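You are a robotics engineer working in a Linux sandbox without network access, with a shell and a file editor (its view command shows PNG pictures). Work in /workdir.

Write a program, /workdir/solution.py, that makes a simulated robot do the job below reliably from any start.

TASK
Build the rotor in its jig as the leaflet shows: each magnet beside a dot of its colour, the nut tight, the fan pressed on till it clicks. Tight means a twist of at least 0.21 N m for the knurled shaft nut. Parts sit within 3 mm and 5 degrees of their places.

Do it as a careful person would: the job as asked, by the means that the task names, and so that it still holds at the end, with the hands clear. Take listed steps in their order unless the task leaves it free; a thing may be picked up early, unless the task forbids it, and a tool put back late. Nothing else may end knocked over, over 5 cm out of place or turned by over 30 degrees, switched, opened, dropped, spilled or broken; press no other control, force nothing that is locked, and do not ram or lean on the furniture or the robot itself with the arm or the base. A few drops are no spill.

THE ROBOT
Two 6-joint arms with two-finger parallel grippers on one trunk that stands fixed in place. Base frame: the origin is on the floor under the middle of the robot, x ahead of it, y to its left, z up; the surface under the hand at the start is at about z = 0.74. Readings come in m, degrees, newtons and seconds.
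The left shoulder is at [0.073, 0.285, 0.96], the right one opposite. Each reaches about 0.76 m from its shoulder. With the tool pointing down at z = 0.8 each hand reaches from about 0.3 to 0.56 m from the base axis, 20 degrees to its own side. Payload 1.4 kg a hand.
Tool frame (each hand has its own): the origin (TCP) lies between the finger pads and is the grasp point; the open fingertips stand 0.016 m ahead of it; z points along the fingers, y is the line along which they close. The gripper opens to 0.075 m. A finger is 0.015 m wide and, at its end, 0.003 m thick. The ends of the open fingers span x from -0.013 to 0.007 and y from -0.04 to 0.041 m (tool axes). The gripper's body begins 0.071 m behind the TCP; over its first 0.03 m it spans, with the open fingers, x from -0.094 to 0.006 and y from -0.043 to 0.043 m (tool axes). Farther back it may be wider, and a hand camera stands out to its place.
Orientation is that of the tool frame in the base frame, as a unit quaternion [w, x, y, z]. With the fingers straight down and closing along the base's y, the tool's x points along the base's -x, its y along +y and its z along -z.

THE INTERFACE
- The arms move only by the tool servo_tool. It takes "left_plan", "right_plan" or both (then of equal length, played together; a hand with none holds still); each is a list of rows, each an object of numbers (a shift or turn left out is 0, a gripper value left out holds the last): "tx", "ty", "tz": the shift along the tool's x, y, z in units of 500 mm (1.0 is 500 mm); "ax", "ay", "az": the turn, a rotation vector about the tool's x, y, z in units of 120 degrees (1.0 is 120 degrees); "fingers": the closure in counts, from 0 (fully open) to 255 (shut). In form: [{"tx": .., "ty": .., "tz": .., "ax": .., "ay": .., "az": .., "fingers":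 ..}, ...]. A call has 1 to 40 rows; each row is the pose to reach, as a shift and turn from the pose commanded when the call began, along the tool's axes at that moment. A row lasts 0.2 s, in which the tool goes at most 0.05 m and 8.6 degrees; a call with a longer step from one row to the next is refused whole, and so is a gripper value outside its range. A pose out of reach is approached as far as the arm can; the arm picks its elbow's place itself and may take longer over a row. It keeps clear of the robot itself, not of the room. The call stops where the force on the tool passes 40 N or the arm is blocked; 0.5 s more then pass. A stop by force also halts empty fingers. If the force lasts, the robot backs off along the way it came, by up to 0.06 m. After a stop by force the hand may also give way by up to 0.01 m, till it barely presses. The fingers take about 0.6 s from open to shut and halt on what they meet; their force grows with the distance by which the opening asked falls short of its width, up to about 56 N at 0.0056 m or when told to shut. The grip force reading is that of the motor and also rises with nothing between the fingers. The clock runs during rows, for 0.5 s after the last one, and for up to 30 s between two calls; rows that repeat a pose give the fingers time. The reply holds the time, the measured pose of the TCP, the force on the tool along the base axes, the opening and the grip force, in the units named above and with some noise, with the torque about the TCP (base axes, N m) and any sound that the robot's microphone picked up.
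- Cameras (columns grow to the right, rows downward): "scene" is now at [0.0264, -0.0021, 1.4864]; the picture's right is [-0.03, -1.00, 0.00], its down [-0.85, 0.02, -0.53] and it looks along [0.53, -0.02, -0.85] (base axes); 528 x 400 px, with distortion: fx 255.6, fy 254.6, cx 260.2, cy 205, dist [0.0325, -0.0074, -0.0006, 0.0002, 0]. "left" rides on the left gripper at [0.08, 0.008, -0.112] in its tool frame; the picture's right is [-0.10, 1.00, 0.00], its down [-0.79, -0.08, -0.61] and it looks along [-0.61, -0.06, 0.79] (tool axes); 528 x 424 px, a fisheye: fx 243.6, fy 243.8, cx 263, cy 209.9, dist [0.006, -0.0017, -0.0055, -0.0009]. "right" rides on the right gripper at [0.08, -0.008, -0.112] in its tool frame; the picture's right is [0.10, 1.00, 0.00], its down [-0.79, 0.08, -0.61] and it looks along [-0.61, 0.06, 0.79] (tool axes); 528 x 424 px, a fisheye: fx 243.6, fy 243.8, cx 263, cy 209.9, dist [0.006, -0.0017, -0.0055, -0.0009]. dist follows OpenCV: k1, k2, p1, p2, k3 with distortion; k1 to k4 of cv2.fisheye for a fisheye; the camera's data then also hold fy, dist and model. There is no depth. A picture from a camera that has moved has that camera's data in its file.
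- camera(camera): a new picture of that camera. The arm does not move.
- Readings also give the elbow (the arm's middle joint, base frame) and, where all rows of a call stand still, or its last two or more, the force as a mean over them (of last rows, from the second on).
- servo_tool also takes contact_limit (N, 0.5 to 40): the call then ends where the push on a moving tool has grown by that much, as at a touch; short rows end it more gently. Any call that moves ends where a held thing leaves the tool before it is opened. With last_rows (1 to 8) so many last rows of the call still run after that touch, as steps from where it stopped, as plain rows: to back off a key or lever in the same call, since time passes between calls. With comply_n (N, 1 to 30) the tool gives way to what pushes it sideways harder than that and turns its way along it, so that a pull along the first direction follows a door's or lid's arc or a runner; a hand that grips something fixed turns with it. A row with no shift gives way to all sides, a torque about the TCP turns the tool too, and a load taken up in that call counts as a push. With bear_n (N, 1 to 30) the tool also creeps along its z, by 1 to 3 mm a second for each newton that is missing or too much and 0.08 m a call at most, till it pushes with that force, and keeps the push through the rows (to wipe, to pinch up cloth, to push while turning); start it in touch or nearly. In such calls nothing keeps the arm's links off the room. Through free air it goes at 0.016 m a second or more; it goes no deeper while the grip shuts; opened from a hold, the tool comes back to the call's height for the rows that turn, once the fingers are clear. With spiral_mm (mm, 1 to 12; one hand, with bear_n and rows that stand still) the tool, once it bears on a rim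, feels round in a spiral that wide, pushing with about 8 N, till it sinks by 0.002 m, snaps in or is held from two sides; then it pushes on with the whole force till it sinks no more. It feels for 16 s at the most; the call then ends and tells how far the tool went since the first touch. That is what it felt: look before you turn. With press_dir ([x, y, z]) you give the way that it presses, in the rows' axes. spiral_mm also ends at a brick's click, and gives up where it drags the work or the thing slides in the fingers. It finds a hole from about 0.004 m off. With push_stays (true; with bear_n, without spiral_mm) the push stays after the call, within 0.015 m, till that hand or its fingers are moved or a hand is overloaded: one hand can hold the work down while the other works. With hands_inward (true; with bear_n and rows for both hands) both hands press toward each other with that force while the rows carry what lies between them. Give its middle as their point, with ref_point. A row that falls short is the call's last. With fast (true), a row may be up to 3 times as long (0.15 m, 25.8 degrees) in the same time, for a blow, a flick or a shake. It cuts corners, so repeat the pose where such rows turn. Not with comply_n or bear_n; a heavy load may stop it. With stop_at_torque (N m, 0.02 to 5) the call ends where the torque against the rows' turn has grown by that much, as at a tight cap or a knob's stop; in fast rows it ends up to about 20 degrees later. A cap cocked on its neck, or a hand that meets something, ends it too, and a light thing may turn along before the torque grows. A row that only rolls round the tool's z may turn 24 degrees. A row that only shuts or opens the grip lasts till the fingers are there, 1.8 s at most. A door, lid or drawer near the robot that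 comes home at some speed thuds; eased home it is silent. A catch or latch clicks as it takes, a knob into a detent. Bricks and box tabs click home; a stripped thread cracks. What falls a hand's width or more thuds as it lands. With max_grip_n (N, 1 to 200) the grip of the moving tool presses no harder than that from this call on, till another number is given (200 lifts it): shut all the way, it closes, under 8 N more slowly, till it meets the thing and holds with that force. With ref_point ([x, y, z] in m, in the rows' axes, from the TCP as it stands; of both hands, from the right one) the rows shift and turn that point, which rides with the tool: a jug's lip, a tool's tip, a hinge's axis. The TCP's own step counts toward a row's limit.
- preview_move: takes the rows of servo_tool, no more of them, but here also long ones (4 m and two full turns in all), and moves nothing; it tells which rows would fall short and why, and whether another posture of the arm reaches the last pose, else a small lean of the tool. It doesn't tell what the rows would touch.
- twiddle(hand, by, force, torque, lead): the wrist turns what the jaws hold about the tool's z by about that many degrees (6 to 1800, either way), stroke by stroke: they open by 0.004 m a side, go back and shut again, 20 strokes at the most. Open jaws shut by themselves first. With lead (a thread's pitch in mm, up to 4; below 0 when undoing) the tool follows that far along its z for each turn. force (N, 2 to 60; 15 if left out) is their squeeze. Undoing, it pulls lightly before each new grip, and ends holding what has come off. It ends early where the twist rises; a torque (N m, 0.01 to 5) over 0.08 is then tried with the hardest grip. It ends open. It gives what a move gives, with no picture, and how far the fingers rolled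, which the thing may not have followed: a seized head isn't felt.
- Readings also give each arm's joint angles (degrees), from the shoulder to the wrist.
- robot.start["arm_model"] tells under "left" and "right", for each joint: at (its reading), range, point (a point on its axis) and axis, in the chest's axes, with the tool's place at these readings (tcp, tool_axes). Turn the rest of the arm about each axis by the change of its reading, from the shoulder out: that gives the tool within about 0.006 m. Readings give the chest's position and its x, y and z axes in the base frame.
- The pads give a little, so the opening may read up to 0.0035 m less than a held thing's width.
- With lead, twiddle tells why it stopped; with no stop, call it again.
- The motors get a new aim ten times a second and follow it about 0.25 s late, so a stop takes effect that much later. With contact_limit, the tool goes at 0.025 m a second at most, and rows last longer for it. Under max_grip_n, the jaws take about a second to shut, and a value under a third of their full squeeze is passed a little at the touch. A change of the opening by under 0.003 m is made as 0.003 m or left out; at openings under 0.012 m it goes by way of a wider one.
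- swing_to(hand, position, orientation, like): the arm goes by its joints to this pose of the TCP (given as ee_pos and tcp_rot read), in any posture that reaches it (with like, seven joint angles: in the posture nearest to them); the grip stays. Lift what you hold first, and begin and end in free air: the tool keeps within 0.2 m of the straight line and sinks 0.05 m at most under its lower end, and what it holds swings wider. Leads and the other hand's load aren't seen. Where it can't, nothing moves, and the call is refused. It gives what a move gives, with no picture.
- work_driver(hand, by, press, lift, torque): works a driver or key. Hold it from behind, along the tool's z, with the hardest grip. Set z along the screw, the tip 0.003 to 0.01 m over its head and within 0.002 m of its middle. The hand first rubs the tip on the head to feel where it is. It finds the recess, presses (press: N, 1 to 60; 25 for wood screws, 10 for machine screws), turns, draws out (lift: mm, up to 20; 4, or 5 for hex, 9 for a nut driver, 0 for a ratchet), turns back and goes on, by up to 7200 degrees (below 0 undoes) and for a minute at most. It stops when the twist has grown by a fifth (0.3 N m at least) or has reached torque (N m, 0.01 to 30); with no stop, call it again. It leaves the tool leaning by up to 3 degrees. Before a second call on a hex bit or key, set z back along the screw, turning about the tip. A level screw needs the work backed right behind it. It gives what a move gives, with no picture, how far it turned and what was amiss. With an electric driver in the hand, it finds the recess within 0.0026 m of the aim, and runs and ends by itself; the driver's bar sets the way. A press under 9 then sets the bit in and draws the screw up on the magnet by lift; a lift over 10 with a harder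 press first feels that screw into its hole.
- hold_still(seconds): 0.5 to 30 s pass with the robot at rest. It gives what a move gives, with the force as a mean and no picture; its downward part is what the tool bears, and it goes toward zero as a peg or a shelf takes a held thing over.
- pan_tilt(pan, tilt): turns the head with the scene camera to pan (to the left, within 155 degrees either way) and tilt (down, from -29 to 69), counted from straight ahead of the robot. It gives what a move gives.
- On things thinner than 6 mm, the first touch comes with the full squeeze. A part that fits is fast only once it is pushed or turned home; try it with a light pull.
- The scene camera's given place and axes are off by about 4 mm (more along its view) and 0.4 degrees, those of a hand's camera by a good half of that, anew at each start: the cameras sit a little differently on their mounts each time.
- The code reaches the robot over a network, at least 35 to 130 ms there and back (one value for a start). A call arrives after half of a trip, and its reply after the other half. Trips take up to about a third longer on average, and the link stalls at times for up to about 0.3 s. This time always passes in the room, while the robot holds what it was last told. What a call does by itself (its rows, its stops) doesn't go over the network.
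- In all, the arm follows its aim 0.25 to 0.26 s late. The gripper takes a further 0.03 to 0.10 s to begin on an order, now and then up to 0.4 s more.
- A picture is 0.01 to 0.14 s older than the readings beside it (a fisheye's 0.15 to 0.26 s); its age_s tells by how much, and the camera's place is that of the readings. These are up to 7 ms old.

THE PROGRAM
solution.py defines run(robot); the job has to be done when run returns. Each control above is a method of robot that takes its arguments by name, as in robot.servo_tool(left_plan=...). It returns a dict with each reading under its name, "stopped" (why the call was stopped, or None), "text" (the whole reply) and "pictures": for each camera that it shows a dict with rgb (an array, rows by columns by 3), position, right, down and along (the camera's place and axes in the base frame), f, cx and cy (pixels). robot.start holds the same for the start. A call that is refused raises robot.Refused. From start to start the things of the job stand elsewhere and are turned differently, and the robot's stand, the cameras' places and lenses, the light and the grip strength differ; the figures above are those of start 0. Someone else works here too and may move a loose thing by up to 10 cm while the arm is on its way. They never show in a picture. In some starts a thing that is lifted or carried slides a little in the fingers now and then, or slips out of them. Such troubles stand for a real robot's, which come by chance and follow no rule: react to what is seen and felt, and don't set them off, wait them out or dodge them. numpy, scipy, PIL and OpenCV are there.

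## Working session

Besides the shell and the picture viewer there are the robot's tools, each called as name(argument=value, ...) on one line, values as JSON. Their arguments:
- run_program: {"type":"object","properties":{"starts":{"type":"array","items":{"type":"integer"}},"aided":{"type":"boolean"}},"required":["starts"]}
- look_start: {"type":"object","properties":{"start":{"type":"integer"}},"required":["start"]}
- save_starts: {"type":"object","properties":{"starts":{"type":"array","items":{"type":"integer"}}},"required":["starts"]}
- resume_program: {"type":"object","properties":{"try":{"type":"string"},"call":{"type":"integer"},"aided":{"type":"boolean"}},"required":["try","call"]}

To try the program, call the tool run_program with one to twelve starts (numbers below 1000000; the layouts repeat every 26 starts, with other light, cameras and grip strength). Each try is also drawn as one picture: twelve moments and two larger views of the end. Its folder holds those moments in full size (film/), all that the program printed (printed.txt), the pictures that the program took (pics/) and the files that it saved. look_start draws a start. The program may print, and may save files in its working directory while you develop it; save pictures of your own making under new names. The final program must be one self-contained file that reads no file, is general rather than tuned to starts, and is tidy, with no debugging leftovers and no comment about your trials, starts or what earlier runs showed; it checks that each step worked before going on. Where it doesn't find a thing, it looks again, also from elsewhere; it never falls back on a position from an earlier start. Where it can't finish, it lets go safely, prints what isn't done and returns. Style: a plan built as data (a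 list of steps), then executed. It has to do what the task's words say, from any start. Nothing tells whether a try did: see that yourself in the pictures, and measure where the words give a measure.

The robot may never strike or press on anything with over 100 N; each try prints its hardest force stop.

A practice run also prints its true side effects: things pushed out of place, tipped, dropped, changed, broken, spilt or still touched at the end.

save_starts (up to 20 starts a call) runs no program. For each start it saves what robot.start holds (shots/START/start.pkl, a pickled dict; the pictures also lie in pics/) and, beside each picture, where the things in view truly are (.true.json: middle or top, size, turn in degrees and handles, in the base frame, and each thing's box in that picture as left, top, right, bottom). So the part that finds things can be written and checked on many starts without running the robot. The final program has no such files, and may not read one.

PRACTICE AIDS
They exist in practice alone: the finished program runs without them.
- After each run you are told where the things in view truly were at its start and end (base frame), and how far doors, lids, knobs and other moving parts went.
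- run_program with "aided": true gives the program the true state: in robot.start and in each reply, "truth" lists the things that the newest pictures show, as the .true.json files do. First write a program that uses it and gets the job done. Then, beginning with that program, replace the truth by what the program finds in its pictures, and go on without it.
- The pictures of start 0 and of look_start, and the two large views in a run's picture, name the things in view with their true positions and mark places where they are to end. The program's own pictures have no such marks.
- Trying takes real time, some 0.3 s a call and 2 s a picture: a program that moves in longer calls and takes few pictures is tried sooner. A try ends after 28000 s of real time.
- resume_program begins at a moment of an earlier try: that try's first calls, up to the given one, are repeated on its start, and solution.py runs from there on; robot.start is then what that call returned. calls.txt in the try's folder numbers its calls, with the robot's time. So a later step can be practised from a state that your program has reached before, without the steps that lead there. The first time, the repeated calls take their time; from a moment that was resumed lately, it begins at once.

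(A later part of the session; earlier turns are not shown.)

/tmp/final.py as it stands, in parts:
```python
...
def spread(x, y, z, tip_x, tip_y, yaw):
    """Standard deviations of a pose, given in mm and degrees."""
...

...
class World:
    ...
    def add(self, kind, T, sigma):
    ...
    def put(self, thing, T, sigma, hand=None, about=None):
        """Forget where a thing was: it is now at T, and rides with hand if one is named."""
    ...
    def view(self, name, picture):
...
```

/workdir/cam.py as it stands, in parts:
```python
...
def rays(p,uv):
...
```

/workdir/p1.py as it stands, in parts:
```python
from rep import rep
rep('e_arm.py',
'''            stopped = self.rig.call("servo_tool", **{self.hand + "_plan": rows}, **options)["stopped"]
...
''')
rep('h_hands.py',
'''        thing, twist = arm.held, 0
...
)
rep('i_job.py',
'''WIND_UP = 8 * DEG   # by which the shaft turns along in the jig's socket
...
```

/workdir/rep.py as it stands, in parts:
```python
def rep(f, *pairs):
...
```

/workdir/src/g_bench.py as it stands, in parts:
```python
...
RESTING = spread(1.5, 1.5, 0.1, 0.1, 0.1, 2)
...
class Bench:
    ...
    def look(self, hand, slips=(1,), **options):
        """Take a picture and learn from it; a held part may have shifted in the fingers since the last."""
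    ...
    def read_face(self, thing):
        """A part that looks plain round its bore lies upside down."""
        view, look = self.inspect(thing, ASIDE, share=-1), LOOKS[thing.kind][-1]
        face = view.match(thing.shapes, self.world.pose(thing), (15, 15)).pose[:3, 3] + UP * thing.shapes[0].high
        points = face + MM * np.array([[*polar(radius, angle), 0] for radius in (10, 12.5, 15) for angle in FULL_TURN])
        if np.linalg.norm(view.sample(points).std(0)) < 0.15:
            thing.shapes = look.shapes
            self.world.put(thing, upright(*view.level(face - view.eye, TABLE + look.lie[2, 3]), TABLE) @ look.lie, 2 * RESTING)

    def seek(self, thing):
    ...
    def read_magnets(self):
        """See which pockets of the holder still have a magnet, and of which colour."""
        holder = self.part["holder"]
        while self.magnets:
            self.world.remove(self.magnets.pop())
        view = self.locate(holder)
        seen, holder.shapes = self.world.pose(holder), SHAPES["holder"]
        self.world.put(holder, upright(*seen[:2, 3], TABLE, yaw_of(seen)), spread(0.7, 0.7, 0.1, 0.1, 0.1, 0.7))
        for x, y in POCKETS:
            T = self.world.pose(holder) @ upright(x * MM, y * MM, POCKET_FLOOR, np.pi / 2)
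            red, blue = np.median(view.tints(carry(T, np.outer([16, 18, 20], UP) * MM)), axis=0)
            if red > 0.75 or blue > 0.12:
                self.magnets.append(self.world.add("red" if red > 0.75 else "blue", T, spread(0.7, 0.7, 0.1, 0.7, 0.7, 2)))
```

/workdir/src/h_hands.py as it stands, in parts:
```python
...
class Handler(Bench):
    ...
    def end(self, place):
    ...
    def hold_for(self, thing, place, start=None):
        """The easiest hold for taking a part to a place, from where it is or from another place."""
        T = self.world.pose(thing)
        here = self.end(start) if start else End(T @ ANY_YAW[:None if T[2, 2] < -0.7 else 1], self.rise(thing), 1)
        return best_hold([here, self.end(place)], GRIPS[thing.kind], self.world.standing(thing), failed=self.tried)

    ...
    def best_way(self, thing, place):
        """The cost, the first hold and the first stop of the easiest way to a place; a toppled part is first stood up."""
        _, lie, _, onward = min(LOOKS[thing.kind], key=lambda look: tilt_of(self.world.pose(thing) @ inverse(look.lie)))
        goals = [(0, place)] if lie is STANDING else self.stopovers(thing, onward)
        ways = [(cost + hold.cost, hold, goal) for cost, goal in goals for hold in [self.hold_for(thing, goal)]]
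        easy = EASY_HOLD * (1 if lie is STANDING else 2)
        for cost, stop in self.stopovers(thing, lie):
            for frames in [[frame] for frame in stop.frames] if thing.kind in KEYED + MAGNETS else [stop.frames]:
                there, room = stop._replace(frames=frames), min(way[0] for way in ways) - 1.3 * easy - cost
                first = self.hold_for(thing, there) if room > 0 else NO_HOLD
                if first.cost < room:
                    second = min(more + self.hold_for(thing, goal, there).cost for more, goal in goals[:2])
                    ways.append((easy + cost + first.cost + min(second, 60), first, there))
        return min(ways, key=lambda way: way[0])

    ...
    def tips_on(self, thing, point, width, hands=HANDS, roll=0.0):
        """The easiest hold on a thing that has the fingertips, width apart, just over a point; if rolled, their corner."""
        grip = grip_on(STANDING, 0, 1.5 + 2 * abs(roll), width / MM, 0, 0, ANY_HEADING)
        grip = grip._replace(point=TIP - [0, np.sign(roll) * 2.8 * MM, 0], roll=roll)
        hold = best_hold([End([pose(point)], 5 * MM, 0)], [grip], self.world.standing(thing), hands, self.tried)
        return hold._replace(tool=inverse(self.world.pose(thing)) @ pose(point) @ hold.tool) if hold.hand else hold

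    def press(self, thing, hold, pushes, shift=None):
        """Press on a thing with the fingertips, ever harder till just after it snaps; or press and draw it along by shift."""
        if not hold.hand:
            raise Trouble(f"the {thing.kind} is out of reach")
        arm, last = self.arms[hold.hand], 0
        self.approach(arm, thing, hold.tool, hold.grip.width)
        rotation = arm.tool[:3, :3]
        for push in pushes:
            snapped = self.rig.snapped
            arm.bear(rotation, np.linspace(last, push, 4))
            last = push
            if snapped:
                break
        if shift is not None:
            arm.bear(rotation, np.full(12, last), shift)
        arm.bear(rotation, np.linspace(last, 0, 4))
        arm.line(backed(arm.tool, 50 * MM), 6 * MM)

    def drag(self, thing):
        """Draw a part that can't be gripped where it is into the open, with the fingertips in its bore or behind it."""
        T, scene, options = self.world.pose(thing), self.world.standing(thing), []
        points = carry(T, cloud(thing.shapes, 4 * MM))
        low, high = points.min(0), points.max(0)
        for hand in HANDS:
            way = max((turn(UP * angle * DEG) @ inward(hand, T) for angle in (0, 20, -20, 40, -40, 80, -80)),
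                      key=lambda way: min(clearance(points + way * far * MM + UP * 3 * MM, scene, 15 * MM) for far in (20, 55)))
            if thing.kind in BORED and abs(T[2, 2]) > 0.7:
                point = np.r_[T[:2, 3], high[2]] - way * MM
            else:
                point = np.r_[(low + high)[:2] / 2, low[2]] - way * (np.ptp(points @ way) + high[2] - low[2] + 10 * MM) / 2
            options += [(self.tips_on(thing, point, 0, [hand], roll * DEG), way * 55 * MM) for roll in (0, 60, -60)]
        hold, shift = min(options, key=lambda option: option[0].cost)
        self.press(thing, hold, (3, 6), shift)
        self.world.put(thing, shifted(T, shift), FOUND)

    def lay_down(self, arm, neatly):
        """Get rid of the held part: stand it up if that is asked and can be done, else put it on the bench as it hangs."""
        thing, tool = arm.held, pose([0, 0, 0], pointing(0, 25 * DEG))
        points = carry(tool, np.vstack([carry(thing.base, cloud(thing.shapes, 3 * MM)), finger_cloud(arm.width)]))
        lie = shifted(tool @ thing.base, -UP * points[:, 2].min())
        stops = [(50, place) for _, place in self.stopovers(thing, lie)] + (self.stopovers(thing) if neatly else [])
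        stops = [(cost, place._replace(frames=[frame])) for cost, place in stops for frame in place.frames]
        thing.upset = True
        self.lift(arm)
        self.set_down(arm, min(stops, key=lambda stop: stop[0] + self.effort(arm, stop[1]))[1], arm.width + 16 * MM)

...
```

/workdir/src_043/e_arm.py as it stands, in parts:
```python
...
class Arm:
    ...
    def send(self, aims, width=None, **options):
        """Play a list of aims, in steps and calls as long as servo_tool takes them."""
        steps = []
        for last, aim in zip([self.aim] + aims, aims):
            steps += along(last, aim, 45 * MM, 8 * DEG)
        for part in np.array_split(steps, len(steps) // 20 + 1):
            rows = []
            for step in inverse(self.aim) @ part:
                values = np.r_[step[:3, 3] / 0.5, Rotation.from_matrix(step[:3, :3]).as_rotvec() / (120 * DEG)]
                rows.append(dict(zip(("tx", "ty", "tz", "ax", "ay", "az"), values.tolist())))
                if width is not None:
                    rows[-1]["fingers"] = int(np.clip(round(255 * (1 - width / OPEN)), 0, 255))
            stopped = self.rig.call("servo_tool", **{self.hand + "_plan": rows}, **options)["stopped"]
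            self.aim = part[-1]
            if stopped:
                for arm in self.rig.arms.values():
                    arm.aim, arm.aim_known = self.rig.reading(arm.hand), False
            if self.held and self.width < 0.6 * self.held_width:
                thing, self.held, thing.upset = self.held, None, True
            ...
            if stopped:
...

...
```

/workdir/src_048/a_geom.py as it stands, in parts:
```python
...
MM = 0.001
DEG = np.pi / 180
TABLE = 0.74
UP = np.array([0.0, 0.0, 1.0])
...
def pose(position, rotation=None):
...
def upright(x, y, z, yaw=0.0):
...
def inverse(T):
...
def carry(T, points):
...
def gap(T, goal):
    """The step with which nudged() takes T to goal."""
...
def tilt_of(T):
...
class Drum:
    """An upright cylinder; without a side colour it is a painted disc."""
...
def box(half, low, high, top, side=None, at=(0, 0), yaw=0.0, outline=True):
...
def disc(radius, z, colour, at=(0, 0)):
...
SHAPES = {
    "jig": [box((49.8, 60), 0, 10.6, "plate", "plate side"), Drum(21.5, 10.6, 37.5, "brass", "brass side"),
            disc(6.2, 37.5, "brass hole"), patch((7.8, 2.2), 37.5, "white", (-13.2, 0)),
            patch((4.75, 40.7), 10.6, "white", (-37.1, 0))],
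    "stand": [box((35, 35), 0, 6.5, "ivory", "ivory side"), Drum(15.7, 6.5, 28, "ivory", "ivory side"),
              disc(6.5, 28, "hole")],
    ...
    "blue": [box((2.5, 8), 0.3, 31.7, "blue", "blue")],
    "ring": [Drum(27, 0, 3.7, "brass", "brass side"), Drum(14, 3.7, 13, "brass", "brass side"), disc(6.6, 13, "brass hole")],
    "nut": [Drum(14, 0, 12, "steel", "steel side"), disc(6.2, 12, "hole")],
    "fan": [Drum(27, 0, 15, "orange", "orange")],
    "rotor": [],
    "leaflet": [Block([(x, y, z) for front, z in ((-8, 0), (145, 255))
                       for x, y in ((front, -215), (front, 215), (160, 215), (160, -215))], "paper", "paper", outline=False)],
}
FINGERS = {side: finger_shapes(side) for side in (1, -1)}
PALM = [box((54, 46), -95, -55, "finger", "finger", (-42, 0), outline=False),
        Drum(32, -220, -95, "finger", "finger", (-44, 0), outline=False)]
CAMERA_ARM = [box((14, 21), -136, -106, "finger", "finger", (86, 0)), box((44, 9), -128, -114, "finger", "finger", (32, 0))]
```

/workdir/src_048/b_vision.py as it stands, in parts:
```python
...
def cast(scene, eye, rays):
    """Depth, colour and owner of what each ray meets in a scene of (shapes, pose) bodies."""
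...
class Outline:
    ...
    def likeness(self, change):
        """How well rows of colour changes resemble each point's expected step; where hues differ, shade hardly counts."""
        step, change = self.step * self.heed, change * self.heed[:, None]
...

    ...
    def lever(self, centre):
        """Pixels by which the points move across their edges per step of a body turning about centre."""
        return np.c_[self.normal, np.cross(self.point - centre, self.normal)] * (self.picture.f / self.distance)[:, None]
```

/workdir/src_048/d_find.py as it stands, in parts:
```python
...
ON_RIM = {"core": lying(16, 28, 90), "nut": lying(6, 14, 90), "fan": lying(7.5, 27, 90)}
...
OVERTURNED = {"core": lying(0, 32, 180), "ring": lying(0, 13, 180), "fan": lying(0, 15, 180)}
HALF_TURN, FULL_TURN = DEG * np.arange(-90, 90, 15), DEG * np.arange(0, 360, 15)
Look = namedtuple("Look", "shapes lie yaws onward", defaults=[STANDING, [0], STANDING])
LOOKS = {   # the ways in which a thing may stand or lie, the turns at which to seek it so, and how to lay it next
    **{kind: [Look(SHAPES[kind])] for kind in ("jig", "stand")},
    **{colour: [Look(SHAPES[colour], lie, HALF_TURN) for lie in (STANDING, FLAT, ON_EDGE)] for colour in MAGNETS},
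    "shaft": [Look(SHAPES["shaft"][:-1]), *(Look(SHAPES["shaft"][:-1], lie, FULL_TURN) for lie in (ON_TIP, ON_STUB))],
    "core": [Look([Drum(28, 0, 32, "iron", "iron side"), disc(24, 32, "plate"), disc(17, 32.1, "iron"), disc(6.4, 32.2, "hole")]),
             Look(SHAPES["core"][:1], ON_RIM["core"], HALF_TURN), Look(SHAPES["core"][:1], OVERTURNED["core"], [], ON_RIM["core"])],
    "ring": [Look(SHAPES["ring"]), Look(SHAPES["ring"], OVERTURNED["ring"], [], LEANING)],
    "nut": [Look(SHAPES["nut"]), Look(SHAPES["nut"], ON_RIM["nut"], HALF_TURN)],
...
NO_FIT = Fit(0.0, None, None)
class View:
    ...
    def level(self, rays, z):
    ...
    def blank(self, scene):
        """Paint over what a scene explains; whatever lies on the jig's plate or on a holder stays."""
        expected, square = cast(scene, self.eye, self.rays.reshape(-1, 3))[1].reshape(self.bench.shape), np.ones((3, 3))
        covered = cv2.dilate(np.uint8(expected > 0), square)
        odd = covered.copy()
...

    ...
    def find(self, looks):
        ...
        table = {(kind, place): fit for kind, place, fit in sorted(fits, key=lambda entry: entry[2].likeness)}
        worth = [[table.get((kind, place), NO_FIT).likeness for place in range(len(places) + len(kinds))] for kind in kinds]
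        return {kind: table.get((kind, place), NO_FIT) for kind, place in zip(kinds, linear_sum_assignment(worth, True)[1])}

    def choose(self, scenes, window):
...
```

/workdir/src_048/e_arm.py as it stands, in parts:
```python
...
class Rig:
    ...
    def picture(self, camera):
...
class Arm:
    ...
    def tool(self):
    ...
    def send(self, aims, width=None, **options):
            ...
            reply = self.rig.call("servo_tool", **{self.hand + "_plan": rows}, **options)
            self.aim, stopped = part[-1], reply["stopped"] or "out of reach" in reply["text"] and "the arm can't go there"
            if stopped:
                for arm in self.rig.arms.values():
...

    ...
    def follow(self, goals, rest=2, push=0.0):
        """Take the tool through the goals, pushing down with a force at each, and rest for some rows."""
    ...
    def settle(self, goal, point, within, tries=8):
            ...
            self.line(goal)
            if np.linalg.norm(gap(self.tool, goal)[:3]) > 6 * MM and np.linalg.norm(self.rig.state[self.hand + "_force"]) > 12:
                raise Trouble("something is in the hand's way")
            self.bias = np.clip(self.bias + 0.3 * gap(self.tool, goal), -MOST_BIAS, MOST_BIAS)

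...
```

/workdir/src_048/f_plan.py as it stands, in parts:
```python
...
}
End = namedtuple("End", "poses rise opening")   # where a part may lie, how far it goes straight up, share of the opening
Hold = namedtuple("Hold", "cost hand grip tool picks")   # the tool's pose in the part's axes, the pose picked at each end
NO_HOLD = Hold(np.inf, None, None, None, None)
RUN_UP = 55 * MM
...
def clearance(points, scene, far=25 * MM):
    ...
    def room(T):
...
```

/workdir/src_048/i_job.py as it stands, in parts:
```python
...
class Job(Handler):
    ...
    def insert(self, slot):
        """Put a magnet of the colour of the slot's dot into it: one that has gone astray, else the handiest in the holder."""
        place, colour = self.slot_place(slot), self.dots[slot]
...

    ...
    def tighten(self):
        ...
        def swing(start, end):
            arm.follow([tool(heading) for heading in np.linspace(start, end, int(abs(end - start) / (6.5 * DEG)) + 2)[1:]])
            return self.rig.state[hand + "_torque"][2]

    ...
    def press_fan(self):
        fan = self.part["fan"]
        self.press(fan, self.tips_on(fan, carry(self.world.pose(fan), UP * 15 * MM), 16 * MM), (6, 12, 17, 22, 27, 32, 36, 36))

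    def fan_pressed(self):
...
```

```bash
cd /workdir; cat > e1.py <<'EOF'
from rep import rep
rep('a_geom.py',
'''    "ring": [Drum(27, 0, 3.7, "brass", "brass side"), Drum(14, 3.7, 13, "brass", "brass side"), disc(6.6, 13, "brass hole")],
''','''    "ring": [Drum(27, 0, 3.7, "brass", "brass side"), Drum(14, 3.7, 13, "brass", "brass side"),
             disc(6.6, 13, "brass hole")],
''','''                       for x, y in ((front, -215), (front, 215), (160, 215), (160, -215))], "paper", "paper", outline=False)],
''','''                       for x, y in ((front, -215), (front, 215), (160, 215), (160, -215))],
                      "paper", "paper", outline=False)],
''','''CAMERA_ARM = [box((14, 21), -136, -106, "finger", "finger", (86, 0)), box((44, 9), -128, -114, "finger", "finger", (32, 0))]
''','''CAMERA_ARM = [box((14, 21), -136, -106, "finger", "finger", (86, 0)),
              box((44, 9), -128, -114, "finger", "finger", (32, 0))]
''')
rep('b_vision.py','''"""How well rows of colour changes resemble each point's expected step; where hues differ, shade hardly counts."""''',
'''"""How well rows of colour changes resemble each point's step; where hues differ, shade hardly counts."""''',
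'''        return np.c_[self.normal, np.cross(self.point - centre, self.normal)] * (self.picture.f / self.distance)[:, None]
''','''        scale = self.picture.f / self.distance
        return np.c_[self.normal, np.cross(self.point - centre, self.normal)] * scale[:, None]
''')
rep('d_find.py','''    "core": [Look([Drum(28, 0, 32, "iron", "iron side"), disc(24, 32, "plate"), disc(17, 32.1, "iron"), disc(6.4, 32.2, "hole")]),
             Look(SHAPES["core"][:1], ON_RIM["core"], HALF_TURN), Look(SHAPES["core"][:1], OVERTURNED["core"], [], ON_RIM["core"])],
''','''    "core": [Look([SHAPES["core"][0], disc(24, 32, "plate"), disc(17, 32.1, "iron"), disc(6.4, 32.2, "hole")]),
             Look(SHAPES["core"][:1], ON_RIM["core"], HALF_TURN),
             Look(SHAPES["core"][:1], OVERTURNED["core"], [], ON_RIM["core"])],
''','''        worth = [[table.get((kind, place), NO_FIT).likeness for place in range(len(places) + len(kinds))] for kind in kinds]
        return {kind: table.get((kind, place), NO_FIT) for kind, place in zip(kinds, linear_sum_assignment(worth, True)[1])}
''','''        rows = [[table.get((kind, place), NO_FIT) for place in range(len(places) + len(kinds))] for kind in kinds]
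        picks = linear_sum_assignment([[fit.likeness for fit in row] for row in rows], maximize=True)[1]
        return {kind: row[pick] for kind, row, pick in zip(kinds, rows, picks)}
''','''        expected, square = cast(scene, self.eye, self.rays.reshape(-1, 3))[1].reshape(self.bench.shape), np.ones((3, 3))
''','''        expected = cast(scene, self.eye, self.rays.reshape(-1, 3))[1].reshape(self.bench.shape)
        square = np.ones((3, 3))
''')
rep('e_arm.py','''            self.aim, stopped = part[-1], reply["stopped"] or "out of reach" in reply["text"] and "the arm can't go there"
''','''            self.aim = part[-1]
            stopped = reply["stopped"] or ("the arm can't go there" if "out of reach" in reply["text"] else None)
''','''            if np.linalg.norm(gap(self.tool, goal)[:3]) > 6 * MM and np.linalg.norm(self.rig.state[self.hand + "_force"]) > 12:
''','''            force = np.linalg.norm(self.rig.state[self.hand + "_force"])
            if force > 12 and np.linalg.norm(gap(self.tool, goal)[:3]) > 6 * MM:
''')
rep('f_plan.py','''End = namedtuple("End", "poses rise opening")   # where a part may lie, how far it goes straight up, share of the opening
Hold = namedtuple("Hold", "cost hand grip tool picks")   # the tool's pose in the part's axes, the pose picked at each end
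''','''# An end of a move: the poses that a part may have there, how far it goes straight up, the fingers' share of room.
End = namedtuple("End", "poses rise opening")
# A hold has the tool's pose in the part's axes, and tells which pose is picked at each end.
Hold = namedtuple("Hold", "cost hand grip tool picks")
''')
rep('g_bench.py','''            self.world.put(thing, upright(*view.level(face - view.eye, TABLE + look.lie[2, 3]), TABLE) @ look.lie, 2 * RESTING)
''','''            x, y = view.level(face - view.eye, TABLE + look.lie[2, 3])
            self.world.put(thing, upright(x, y, TABLE) @ look.lie, 2 * RESTING)
''','''                self.magnets.append(self.world.add("red" if red > 0.75 else "blue", T, spread(0.7, 0.7, 0.1, 0.7, 0.7, 2)))
''','''                colour = "red" if red > 0.75 else "blue"
                self.magnets.append(self.world.add(colour, T, spread(0.7, 0.7, 0.1, 0.7, 0.7, 2)))
''')
rep('h_hands.py','''                      key=lambda way: min(clearance(points + way * far * MM + UP * 3 * MM, scene, 15 * MM) for far in (20, 55)))
''','''                      key=lambda way: min(clearance(points + (way * far + UP * 3) * MM, scene, 15 * MM)
                                          for far in (20, 55)))
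''','''"""Press on a thing with the fingertips, ever harder till just after it snaps; or press and draw it along by shift."""''',
'''"""Press on a thing with the fingertips, ever harder till just after it snaps; then draw it along by shift."""''',
'''"""Get rid of the held part: stand it up if that is asked and can be done, else put it on the bench as it hangs."""''',
'''"""Get rid of the held part: stand it up if that is asked and can be done, else lay it down as it hangs."""''',
'''                point = np.r_[(low + high)[:2] / 2, low[2]] - way * (np.ptp(points @ way) + high[2] - low[2] + 10 * MM) / 2
''','''                behind = (np.ptp(points @ way) + high[2] - low[2] + 10 * MM) / 2
                point = np.r_[(low + high)[:2] / 2, low[2]] - way * behind
''','''"""The easiest hold on a thing that has the fingertips, width apart, just over a point; if rolled, their corner."""''',
'''"""The easiest hold that has the fingertips, width apart, just over a point; if rolled, their corner."""''',
'''        _, lie, _, onward = min(LOOKS[thing.kind], key=lambda look: tilt_of(self.world.pose(thing) @ inverse(look.lie)))
''','''        T = self.world.pose(thing)
        _, lie, _, onward = min(LOOKS[thing.kind], key=lambda look: tilt_of(T @ inverse(look.lie)))
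''','''"""The cost, the first hold and the first stop of the easiest way to a place; a toppled part is first stood up."""''',
'''"""The cost, first hold and first stop of the easiest way to a place; a toppled part is first stood up."""''')
rep('i_job.py','''        self.press(fan, self.tips_on(fan, carry(self.world.pose(fan), UP * 15 * MM), 16 * MM), (6, 12, 17, 22, 27, 32, 36, 36))
''','''        hub = carry(self.world.pose(fan), UP * 15 * MM)
        self.press(fan, self.tips_on(fan, hub, 16 * MM), (6, 12, 17, 22, 27, 32, 36, 36))
''','''"""Put a magnet of the colour of the slot's dot into it: one that has gone astray, else the handiest in the holder."""''',
'''"""Put a magnet of its dot's colour into a slot: one that has gone astray, else the handiest in the holder."""''',
'''            arm.follow([tool(heading) for heading in np.linspace(start, end, int(abs(end - start) / (6.5 * DEG)) + 2)[1:]])
''','''            headings = np.linspace(start, end, int(abs(end - start) / (6.5 * DEG)) + 2)[1:]
            arm.follow([tool(heading) for heading in headings])
''')
EOF
python3 e1.py; awk 'length>120 {print FILENAME":"FNR": "length": "$0}' src/*.py; ls src; head -5 src/a_geom.py; cat src/0*.py 2>/dev/null
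```

```text
a_geom.py
b_vision.py
c_world.py
d_find.py
e_arm.py
f_plan.py
g_bench.py
h_hands.py
i_job.py
import copy
import time
from collections import namedtuple

import cv2
```

```bash
cd /workdir && ls && wc -l src/*.py && head -40 src/a_geom.py && cat build.sh
```

```text
__pycache__
anf.py
anf2.py
anf3.py
anf4.py
anf5.py
anf6.py
build.sh
cal1.pkl
cal1.py
cal2.pkl
cal2.py
cal3.py
cam.py
dev.py
dev45.py
devtail.py
e1.py
errs.pkl
fitdims.py
gb.pkl
hid.py
ja.py
ja2.py
kin.py
kin2.py
lib0.py
mont.py
o1.txt
o2.txt
p1.py
pecks.pkl
pics
plot.py
prof.py
reach.py
rep.py
runs
seqs.pkl
shots
solution.py
src
src_031
src_036
src_037
src_043
src_045
src_048
src_old
start0
sv.py
t1.py
t10.py
t11.py
t12.py
t13.py
t14.py
t15.py
t16.py
t17.py
t18.py
t19.py
t2.py
t20.py
t21.py
t21o.py
t22.py
t23.py
t24.py
t25.py
t26.py
t27.py
t28.py
t29.py
t3.py
t30.py
t31.py
t32.py
t33.py
t34.py
t35.py
t36.py
t37.py
t38.py
t39.py
t4.py
t40.py
t41.py
t42.py
t43.py
t44.py
t45.py
t46.py
t47.py
t48.py
t49.py
t5.py
t50.py
t51.py
t52.py
t53.py
t54.py
t55.py
t56.py
t57.py
t58.py
t59.py
t6.py
t60.py
t61.py
t62.py
t62o.py
t63.py
t64.py
t65.py
t66.py
t7.py
t8.py
t9.py
tab.py
tr.sh
truth.py
v
vis.py
x1.py
x2.py
x3.py
x4.py
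x5.py
x6.py
x7.py
x8.py
x9.py
  322 src/a_geom.py
  143 src/b_vision.py
  225 src/c_world.py
  154 src/d_find.py
  153 src/e_arm.py
  195 src/f_plan.py
  210 src/g_bench.py
  275 src/h_hands.py
  210 src/i_job.py
 1887 total
import copy
import time
from collections import namedtuple

import cv2
import numpy as np
from scipy.linalg import block_diag
from scipy.optimize import linear_sum_assignment
from scipy.spatial import ConvexHull
from scipy.spatial.transform import Rotation
from scipy.stats import siegelslopes

MM = 0.001
DEG = np.pi / 180
TABLE = 0.74
UP = np.array([0.0, 0.0, 1.0])
HANDS = ("left", "right")


# ---------------------------------------------------------------- poses

def unit(v):
    return v / (np.linalg.norm(v, axis=-1, keepdims=True) + 1e-12)


def wrap(angle):
    return (angle + np.pi) % (2 * np.pi) - np.pi


def turn(vector):
    return Rotation.from_rotvec(vector).as_matrix()


def pose(position, rotation=None):
    out = np.eye(4)
    out[:3, 3] = position
    if rotation is not None:
        out[:3, :3] = rotation
    return out

#!/bin/sh
cd /workdir; cat src/*.py devtail.py "$@" > solution.py; python3 -m py_compile solution.py && wc -l solution.py
```

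```bash
cd /workdir && cat src/i_job.py
```

```text
# ---------------------------------------------------------------- the job

SEATS = {   # mm over the bench at which a part's foot is in full view, meets the work, is let go and comes to rest
    "shaft": (49.5, 37.5, 22, 17), "core": (141.5, 129.5, 60, 55), "magnet": (122, 87, 72, 55),
    "ring": (141.5, 129.5, 90, 87), "nut": (141.5, 129.5, 112, 107), "fan": (141.5, 129.5, 120, 115),
}
NUT_HOME, FAN_HOME = 100 * MM, 112 * MM
TIGHT = 0.21
SOCKET_PLAY = 8.5 * DEG   # by which the shaft can turn either way in the jig


class Job(Handler):
    """Each step of the job, and the check that goes with it."""

    twist = 0.0

    def place_of(self, kind):
        frames = [np.eye(4)] if kind in KEYED else ANY_YAW
        return Place(self.rotor or self.part["jig"], frames, *np.array(SEATS[kind]) * MM, 1)

    def join(self, thing, height):
        """From now on count a part as one with the rotor."""
        T = self.world.pose(thing) @ pose(-UP * height)
        self.world.remove(thing)
        self.rotor = self.rotor or self.world.add("rotor", T, RESTING)
        self.rotor.shapes = self.rotor.shapes + [shape.raised(height) for shape in thing.shapes]
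        if thing.kind in KEYED:
            self.world.put(self.rotor, pose([*T[:2, 3], TABLE], T[:3, :3]), spread(0.7, 0.7, 0.3, 0.7, 0.7, 1.5))

    def rests_at(self, kind, height, within):
        """Look from the side whether a part sits on the work at a height."""
        thing, place = self.part[kind], self.place_of(kind)
        before = self.world.pose(thing)
        self.world.put(thing, self.at(place, height), spread(0.7, 0.7, 2.5, 0.7, 0.7, 3))
        if not self.inspect(thing, ASIDE):
            self.world.put(thing, before, spread(2, 2, 4, 1, 1, 3))
            return False
        return self.offset(thing, place)[2] < height + within

    def surveyed(self):
        return bool(self.inspect(self.part["jig"]))

    def mount(self, kind):
        self.rig.snapped = False
        self.locate(self.part[kind])
        self.bring(self.part[kind], self.place_of(kind))

    def mounted(self, kind):
        rest = self.place_of(kind).rest
        there = self.rests_at(kind, rest, 2.5 * MM)
        if there and kind not in ("nut", "fan"):
            self.join(self.part[kind], rest)
        return there

    def slot_place(self, slot):
        frames = [upright(*polar(SLOT_RADIUS * MM, SLOTS[slot]), 0, SLOTS[slot] + flip) for flip in (0, np.pi)]
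        return Place(self.rotor, frames, *np.array(SEATS["magnet"]) * MM, 0.5)

    def insert(self, slot):
        """Put a magnet of its dot's colour into a slot: one that has gone astray, else the handiest in the holder."""
        place, colour = self.slot_place(slot), self.dots[slot]
        self.read_magnets()
        stock = [magnet for magnet in self.magnets if magnet.kind == colour]
        if len(stock) < self.dots[slot:].count(colour):
            stock = [self.world.add(colour, upright(*BENCH[1], TABLE), FOUND)]
            self.magnets += stock
            self.seek(stock[0])
        magnet = min(stock, key=lambda magnet: self.hold_for(magnet, place).cost)
        self.bring(magnet, place)
        self.magnets.remove(magnet)
        self.world.remove(magnet)

    def stands_out(self, slot):
        """How far the magnet stands out of a slot; None if there is none."""
        place, colour = self.slot_place(slot), self.dots[slot]
        view = self.inspect(self.rotor, (20 * DEG, -25 * MM, 150 * MM))
        if not view:
            raise Trouble("the rotor can't be seen")
        flush = ([slot_shape(slot, colour).raised(place.rest)], self.world.pose(self.rotor))
        heights, scene = MM * np.array([0, 3, 6, 10, 14, 18, 23, 28]), self.world.scene()
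        scenes = [scene + [flush, (SHAPES[colour], self.at(place, place.rest + height))] for height in heights]
        misfit = view.choose([scene] + scenes, view.window(SHAPES[colour], self.at(place, place.entry - 2 * MM), 2))
        return [None, *heights][misfit.argmin()]

    def inserted(self, slot):
        """Look whether the slot is filled, and push down a magnet that has stuck."""
        place = self.slot_place(slot)
        for _ in range(4):
            height = self.stands_out(slot)
            if not height:
                break
            top = self.at(place, place.entry + height)[:3, 3]
            self.press(self.rotor, self.tips_on(self.rotor, top, 0), (4, 4, 6, 8))
        if height == 0:
            self.rotor.shapes = self.rotor.shapes + [slot_shape(slot, self.dots[slot]).raised(place.rest)]
        return height == 0

    def tighten(self):
        """Run the nut down stroke by stroke till it is tight.

        Then turn the rotor back, with a grip that slips at the other end of its play, and from there to the middle."""
        nut, grip = self.part["nut"], GRIPS["nut"][0]._replace(tips=4.7 * MM)
        hand, pitch, first, last = best_swing(self.world.pose(nut), grip)
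        arm, stations = self.arms[hand], np.linspace(first, last, 7)

        def tool(heading):
            return pose(self.world.pose(nut)[:3, 3]) @ gripping(grip, heading, pitch)

        def swing(start, end):
            headings = np.linspace(start, end, int(abs(end - start) / (6.5 * DEG)) + 2)[1:]
            arm.follow([tool(heading) for heading in headings])
            return self.rig.state[hand + "_torque"][2]

        def shut(heading, force):
            self.world.doubt(nut, spread(0.3, 0.3, 0.7, 0.3, 0.3, 0))
            self.look(hand)
            arm.settle(tool(heading), PAD, (1.3 * MM, 1.1 * MM, 2 * DEG), tries=4)
            arm.shut_on(grip._replace(force=force), "nut")

        self.approach(arm, nut, inverse(self.world.pose(nut)) @ tool(first), grip.width + grip.room)
        legs = [(start, end, swing(start, end)) for start, end in zip(stations, stations[1:])]
        end, twists, tight = last, [], False
        for _ in range(45):
            swing(end, first)
            shut(first, 200)
            for count, (start, end, friction) in enumerate(legs):
                twist = swing(start, end) - friction
                twists = twists + [twist] if twist > 0.6 * TIGHT else []
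                tight = len(twists) > 1 and twist > 1.55 * TIGHT or len(twists) > 7
                if tight or min(len(twists), count + 1) > 2:
                    break
            arm.grip(grip.width + grip.room)
            if tight:
                swing(end, first - 30 * DEG)
                shut(first - 30 * DEG, 14)
                swing(first - 30 * DEG, first)
                swing(first, first - SOCKET_PLAY)
                arm.grip(grip.width + grip.room)
                self.twist = max(twists)
                break
        arm.line(backed(arm.tool, 50 * MM), 8 * MM)

    def tightened(self):
        done = self.rests_at("nut", NUT_HOME, 2 * MM) and self.twist >= TIGHT
        if done:
            self.join(self.part["nut"], NUT_HOME)
        return done

    def press_fan(self):
        fan = self.part["fan"]
        hub = carry(self.world.pose(fan), UP * 15 * MM)
        self.press(fan, self.tips_on(fan, hub, 16 * MM), (6, 12, 17, 22, 27, 32, 36, 36))

    def fan_pressed(self):
        return self.rests_at("fan", FAN_HOME, 2.5 * MM) and self.rig.snapped

    def hands_clear(self):
        return all(self.parked(hand) for hand in HANDS)

    def attempt(self, step):
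        """Do a step till its check passes, and put things right after each mishap."""
        self.tried.clear()
        for _ in range(TRIES):
            for action in (step.do, step.check):
                try:
                    if action(self, *step.arguments) and action is step.check:
                        return True
                except Trouble as trouble:
                    print(f"{step.text}: {trouble}")
                    if not self.recover():
                        return False
        return False

    def recover(self):
        """Tells whether the hands have come free."""
        for neatly in (True, False, False, False):
            try:
                self.let_go(neatly)
                return True
            except Trouble as trouble:
                print(f"letting go: {trouble}")
        return False


TRIES = 15
Step = namedtuple("Step", "text do check arguments", defaults=[()])
PLAN = [
    Step("find the jig and the parts", Job.survey, Job.surveyed),
    Step("set the shaft into the jig", Job.mount, Job.mounted, ("shaft",)),
    Step("slide the core onto the shaft", Job.mount, Job.mounted, ("core",)),
    *(Step(f"put a magnet into slot {slot + 1}", Job.insert, Job.inserted, (slot,)) for slot in range(6)),
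    Step("lay the end ring on", Job.mount, Job.mounted, ("ring",)),
    Step("set the nut on", Job.mount, Job.mounted, ("nut",)),
    Step("screw the nut tight", Job.tighten, Job.tightened),
    Step("set the fan on", Job.mount, Job.mounted, ("fan",)),
    Step("press the fan home", Job.press_fan, Job.fan_pressed),
    Step("take the hands clear", Job.park, Job.hands_clear),
]


def run(robot):
    job = Job(robot)
    for number, step in enumerate(PLAN):
        if not job.attempt(step):
            job.attempt(PLAN[-1])
            print("Not done:", "; ".join(step.text for step in PLAN[number:-1]))
            return
    print(f"The rotor is built: the nut took {job.twist:.2f} N m and the fan clicked.")
```

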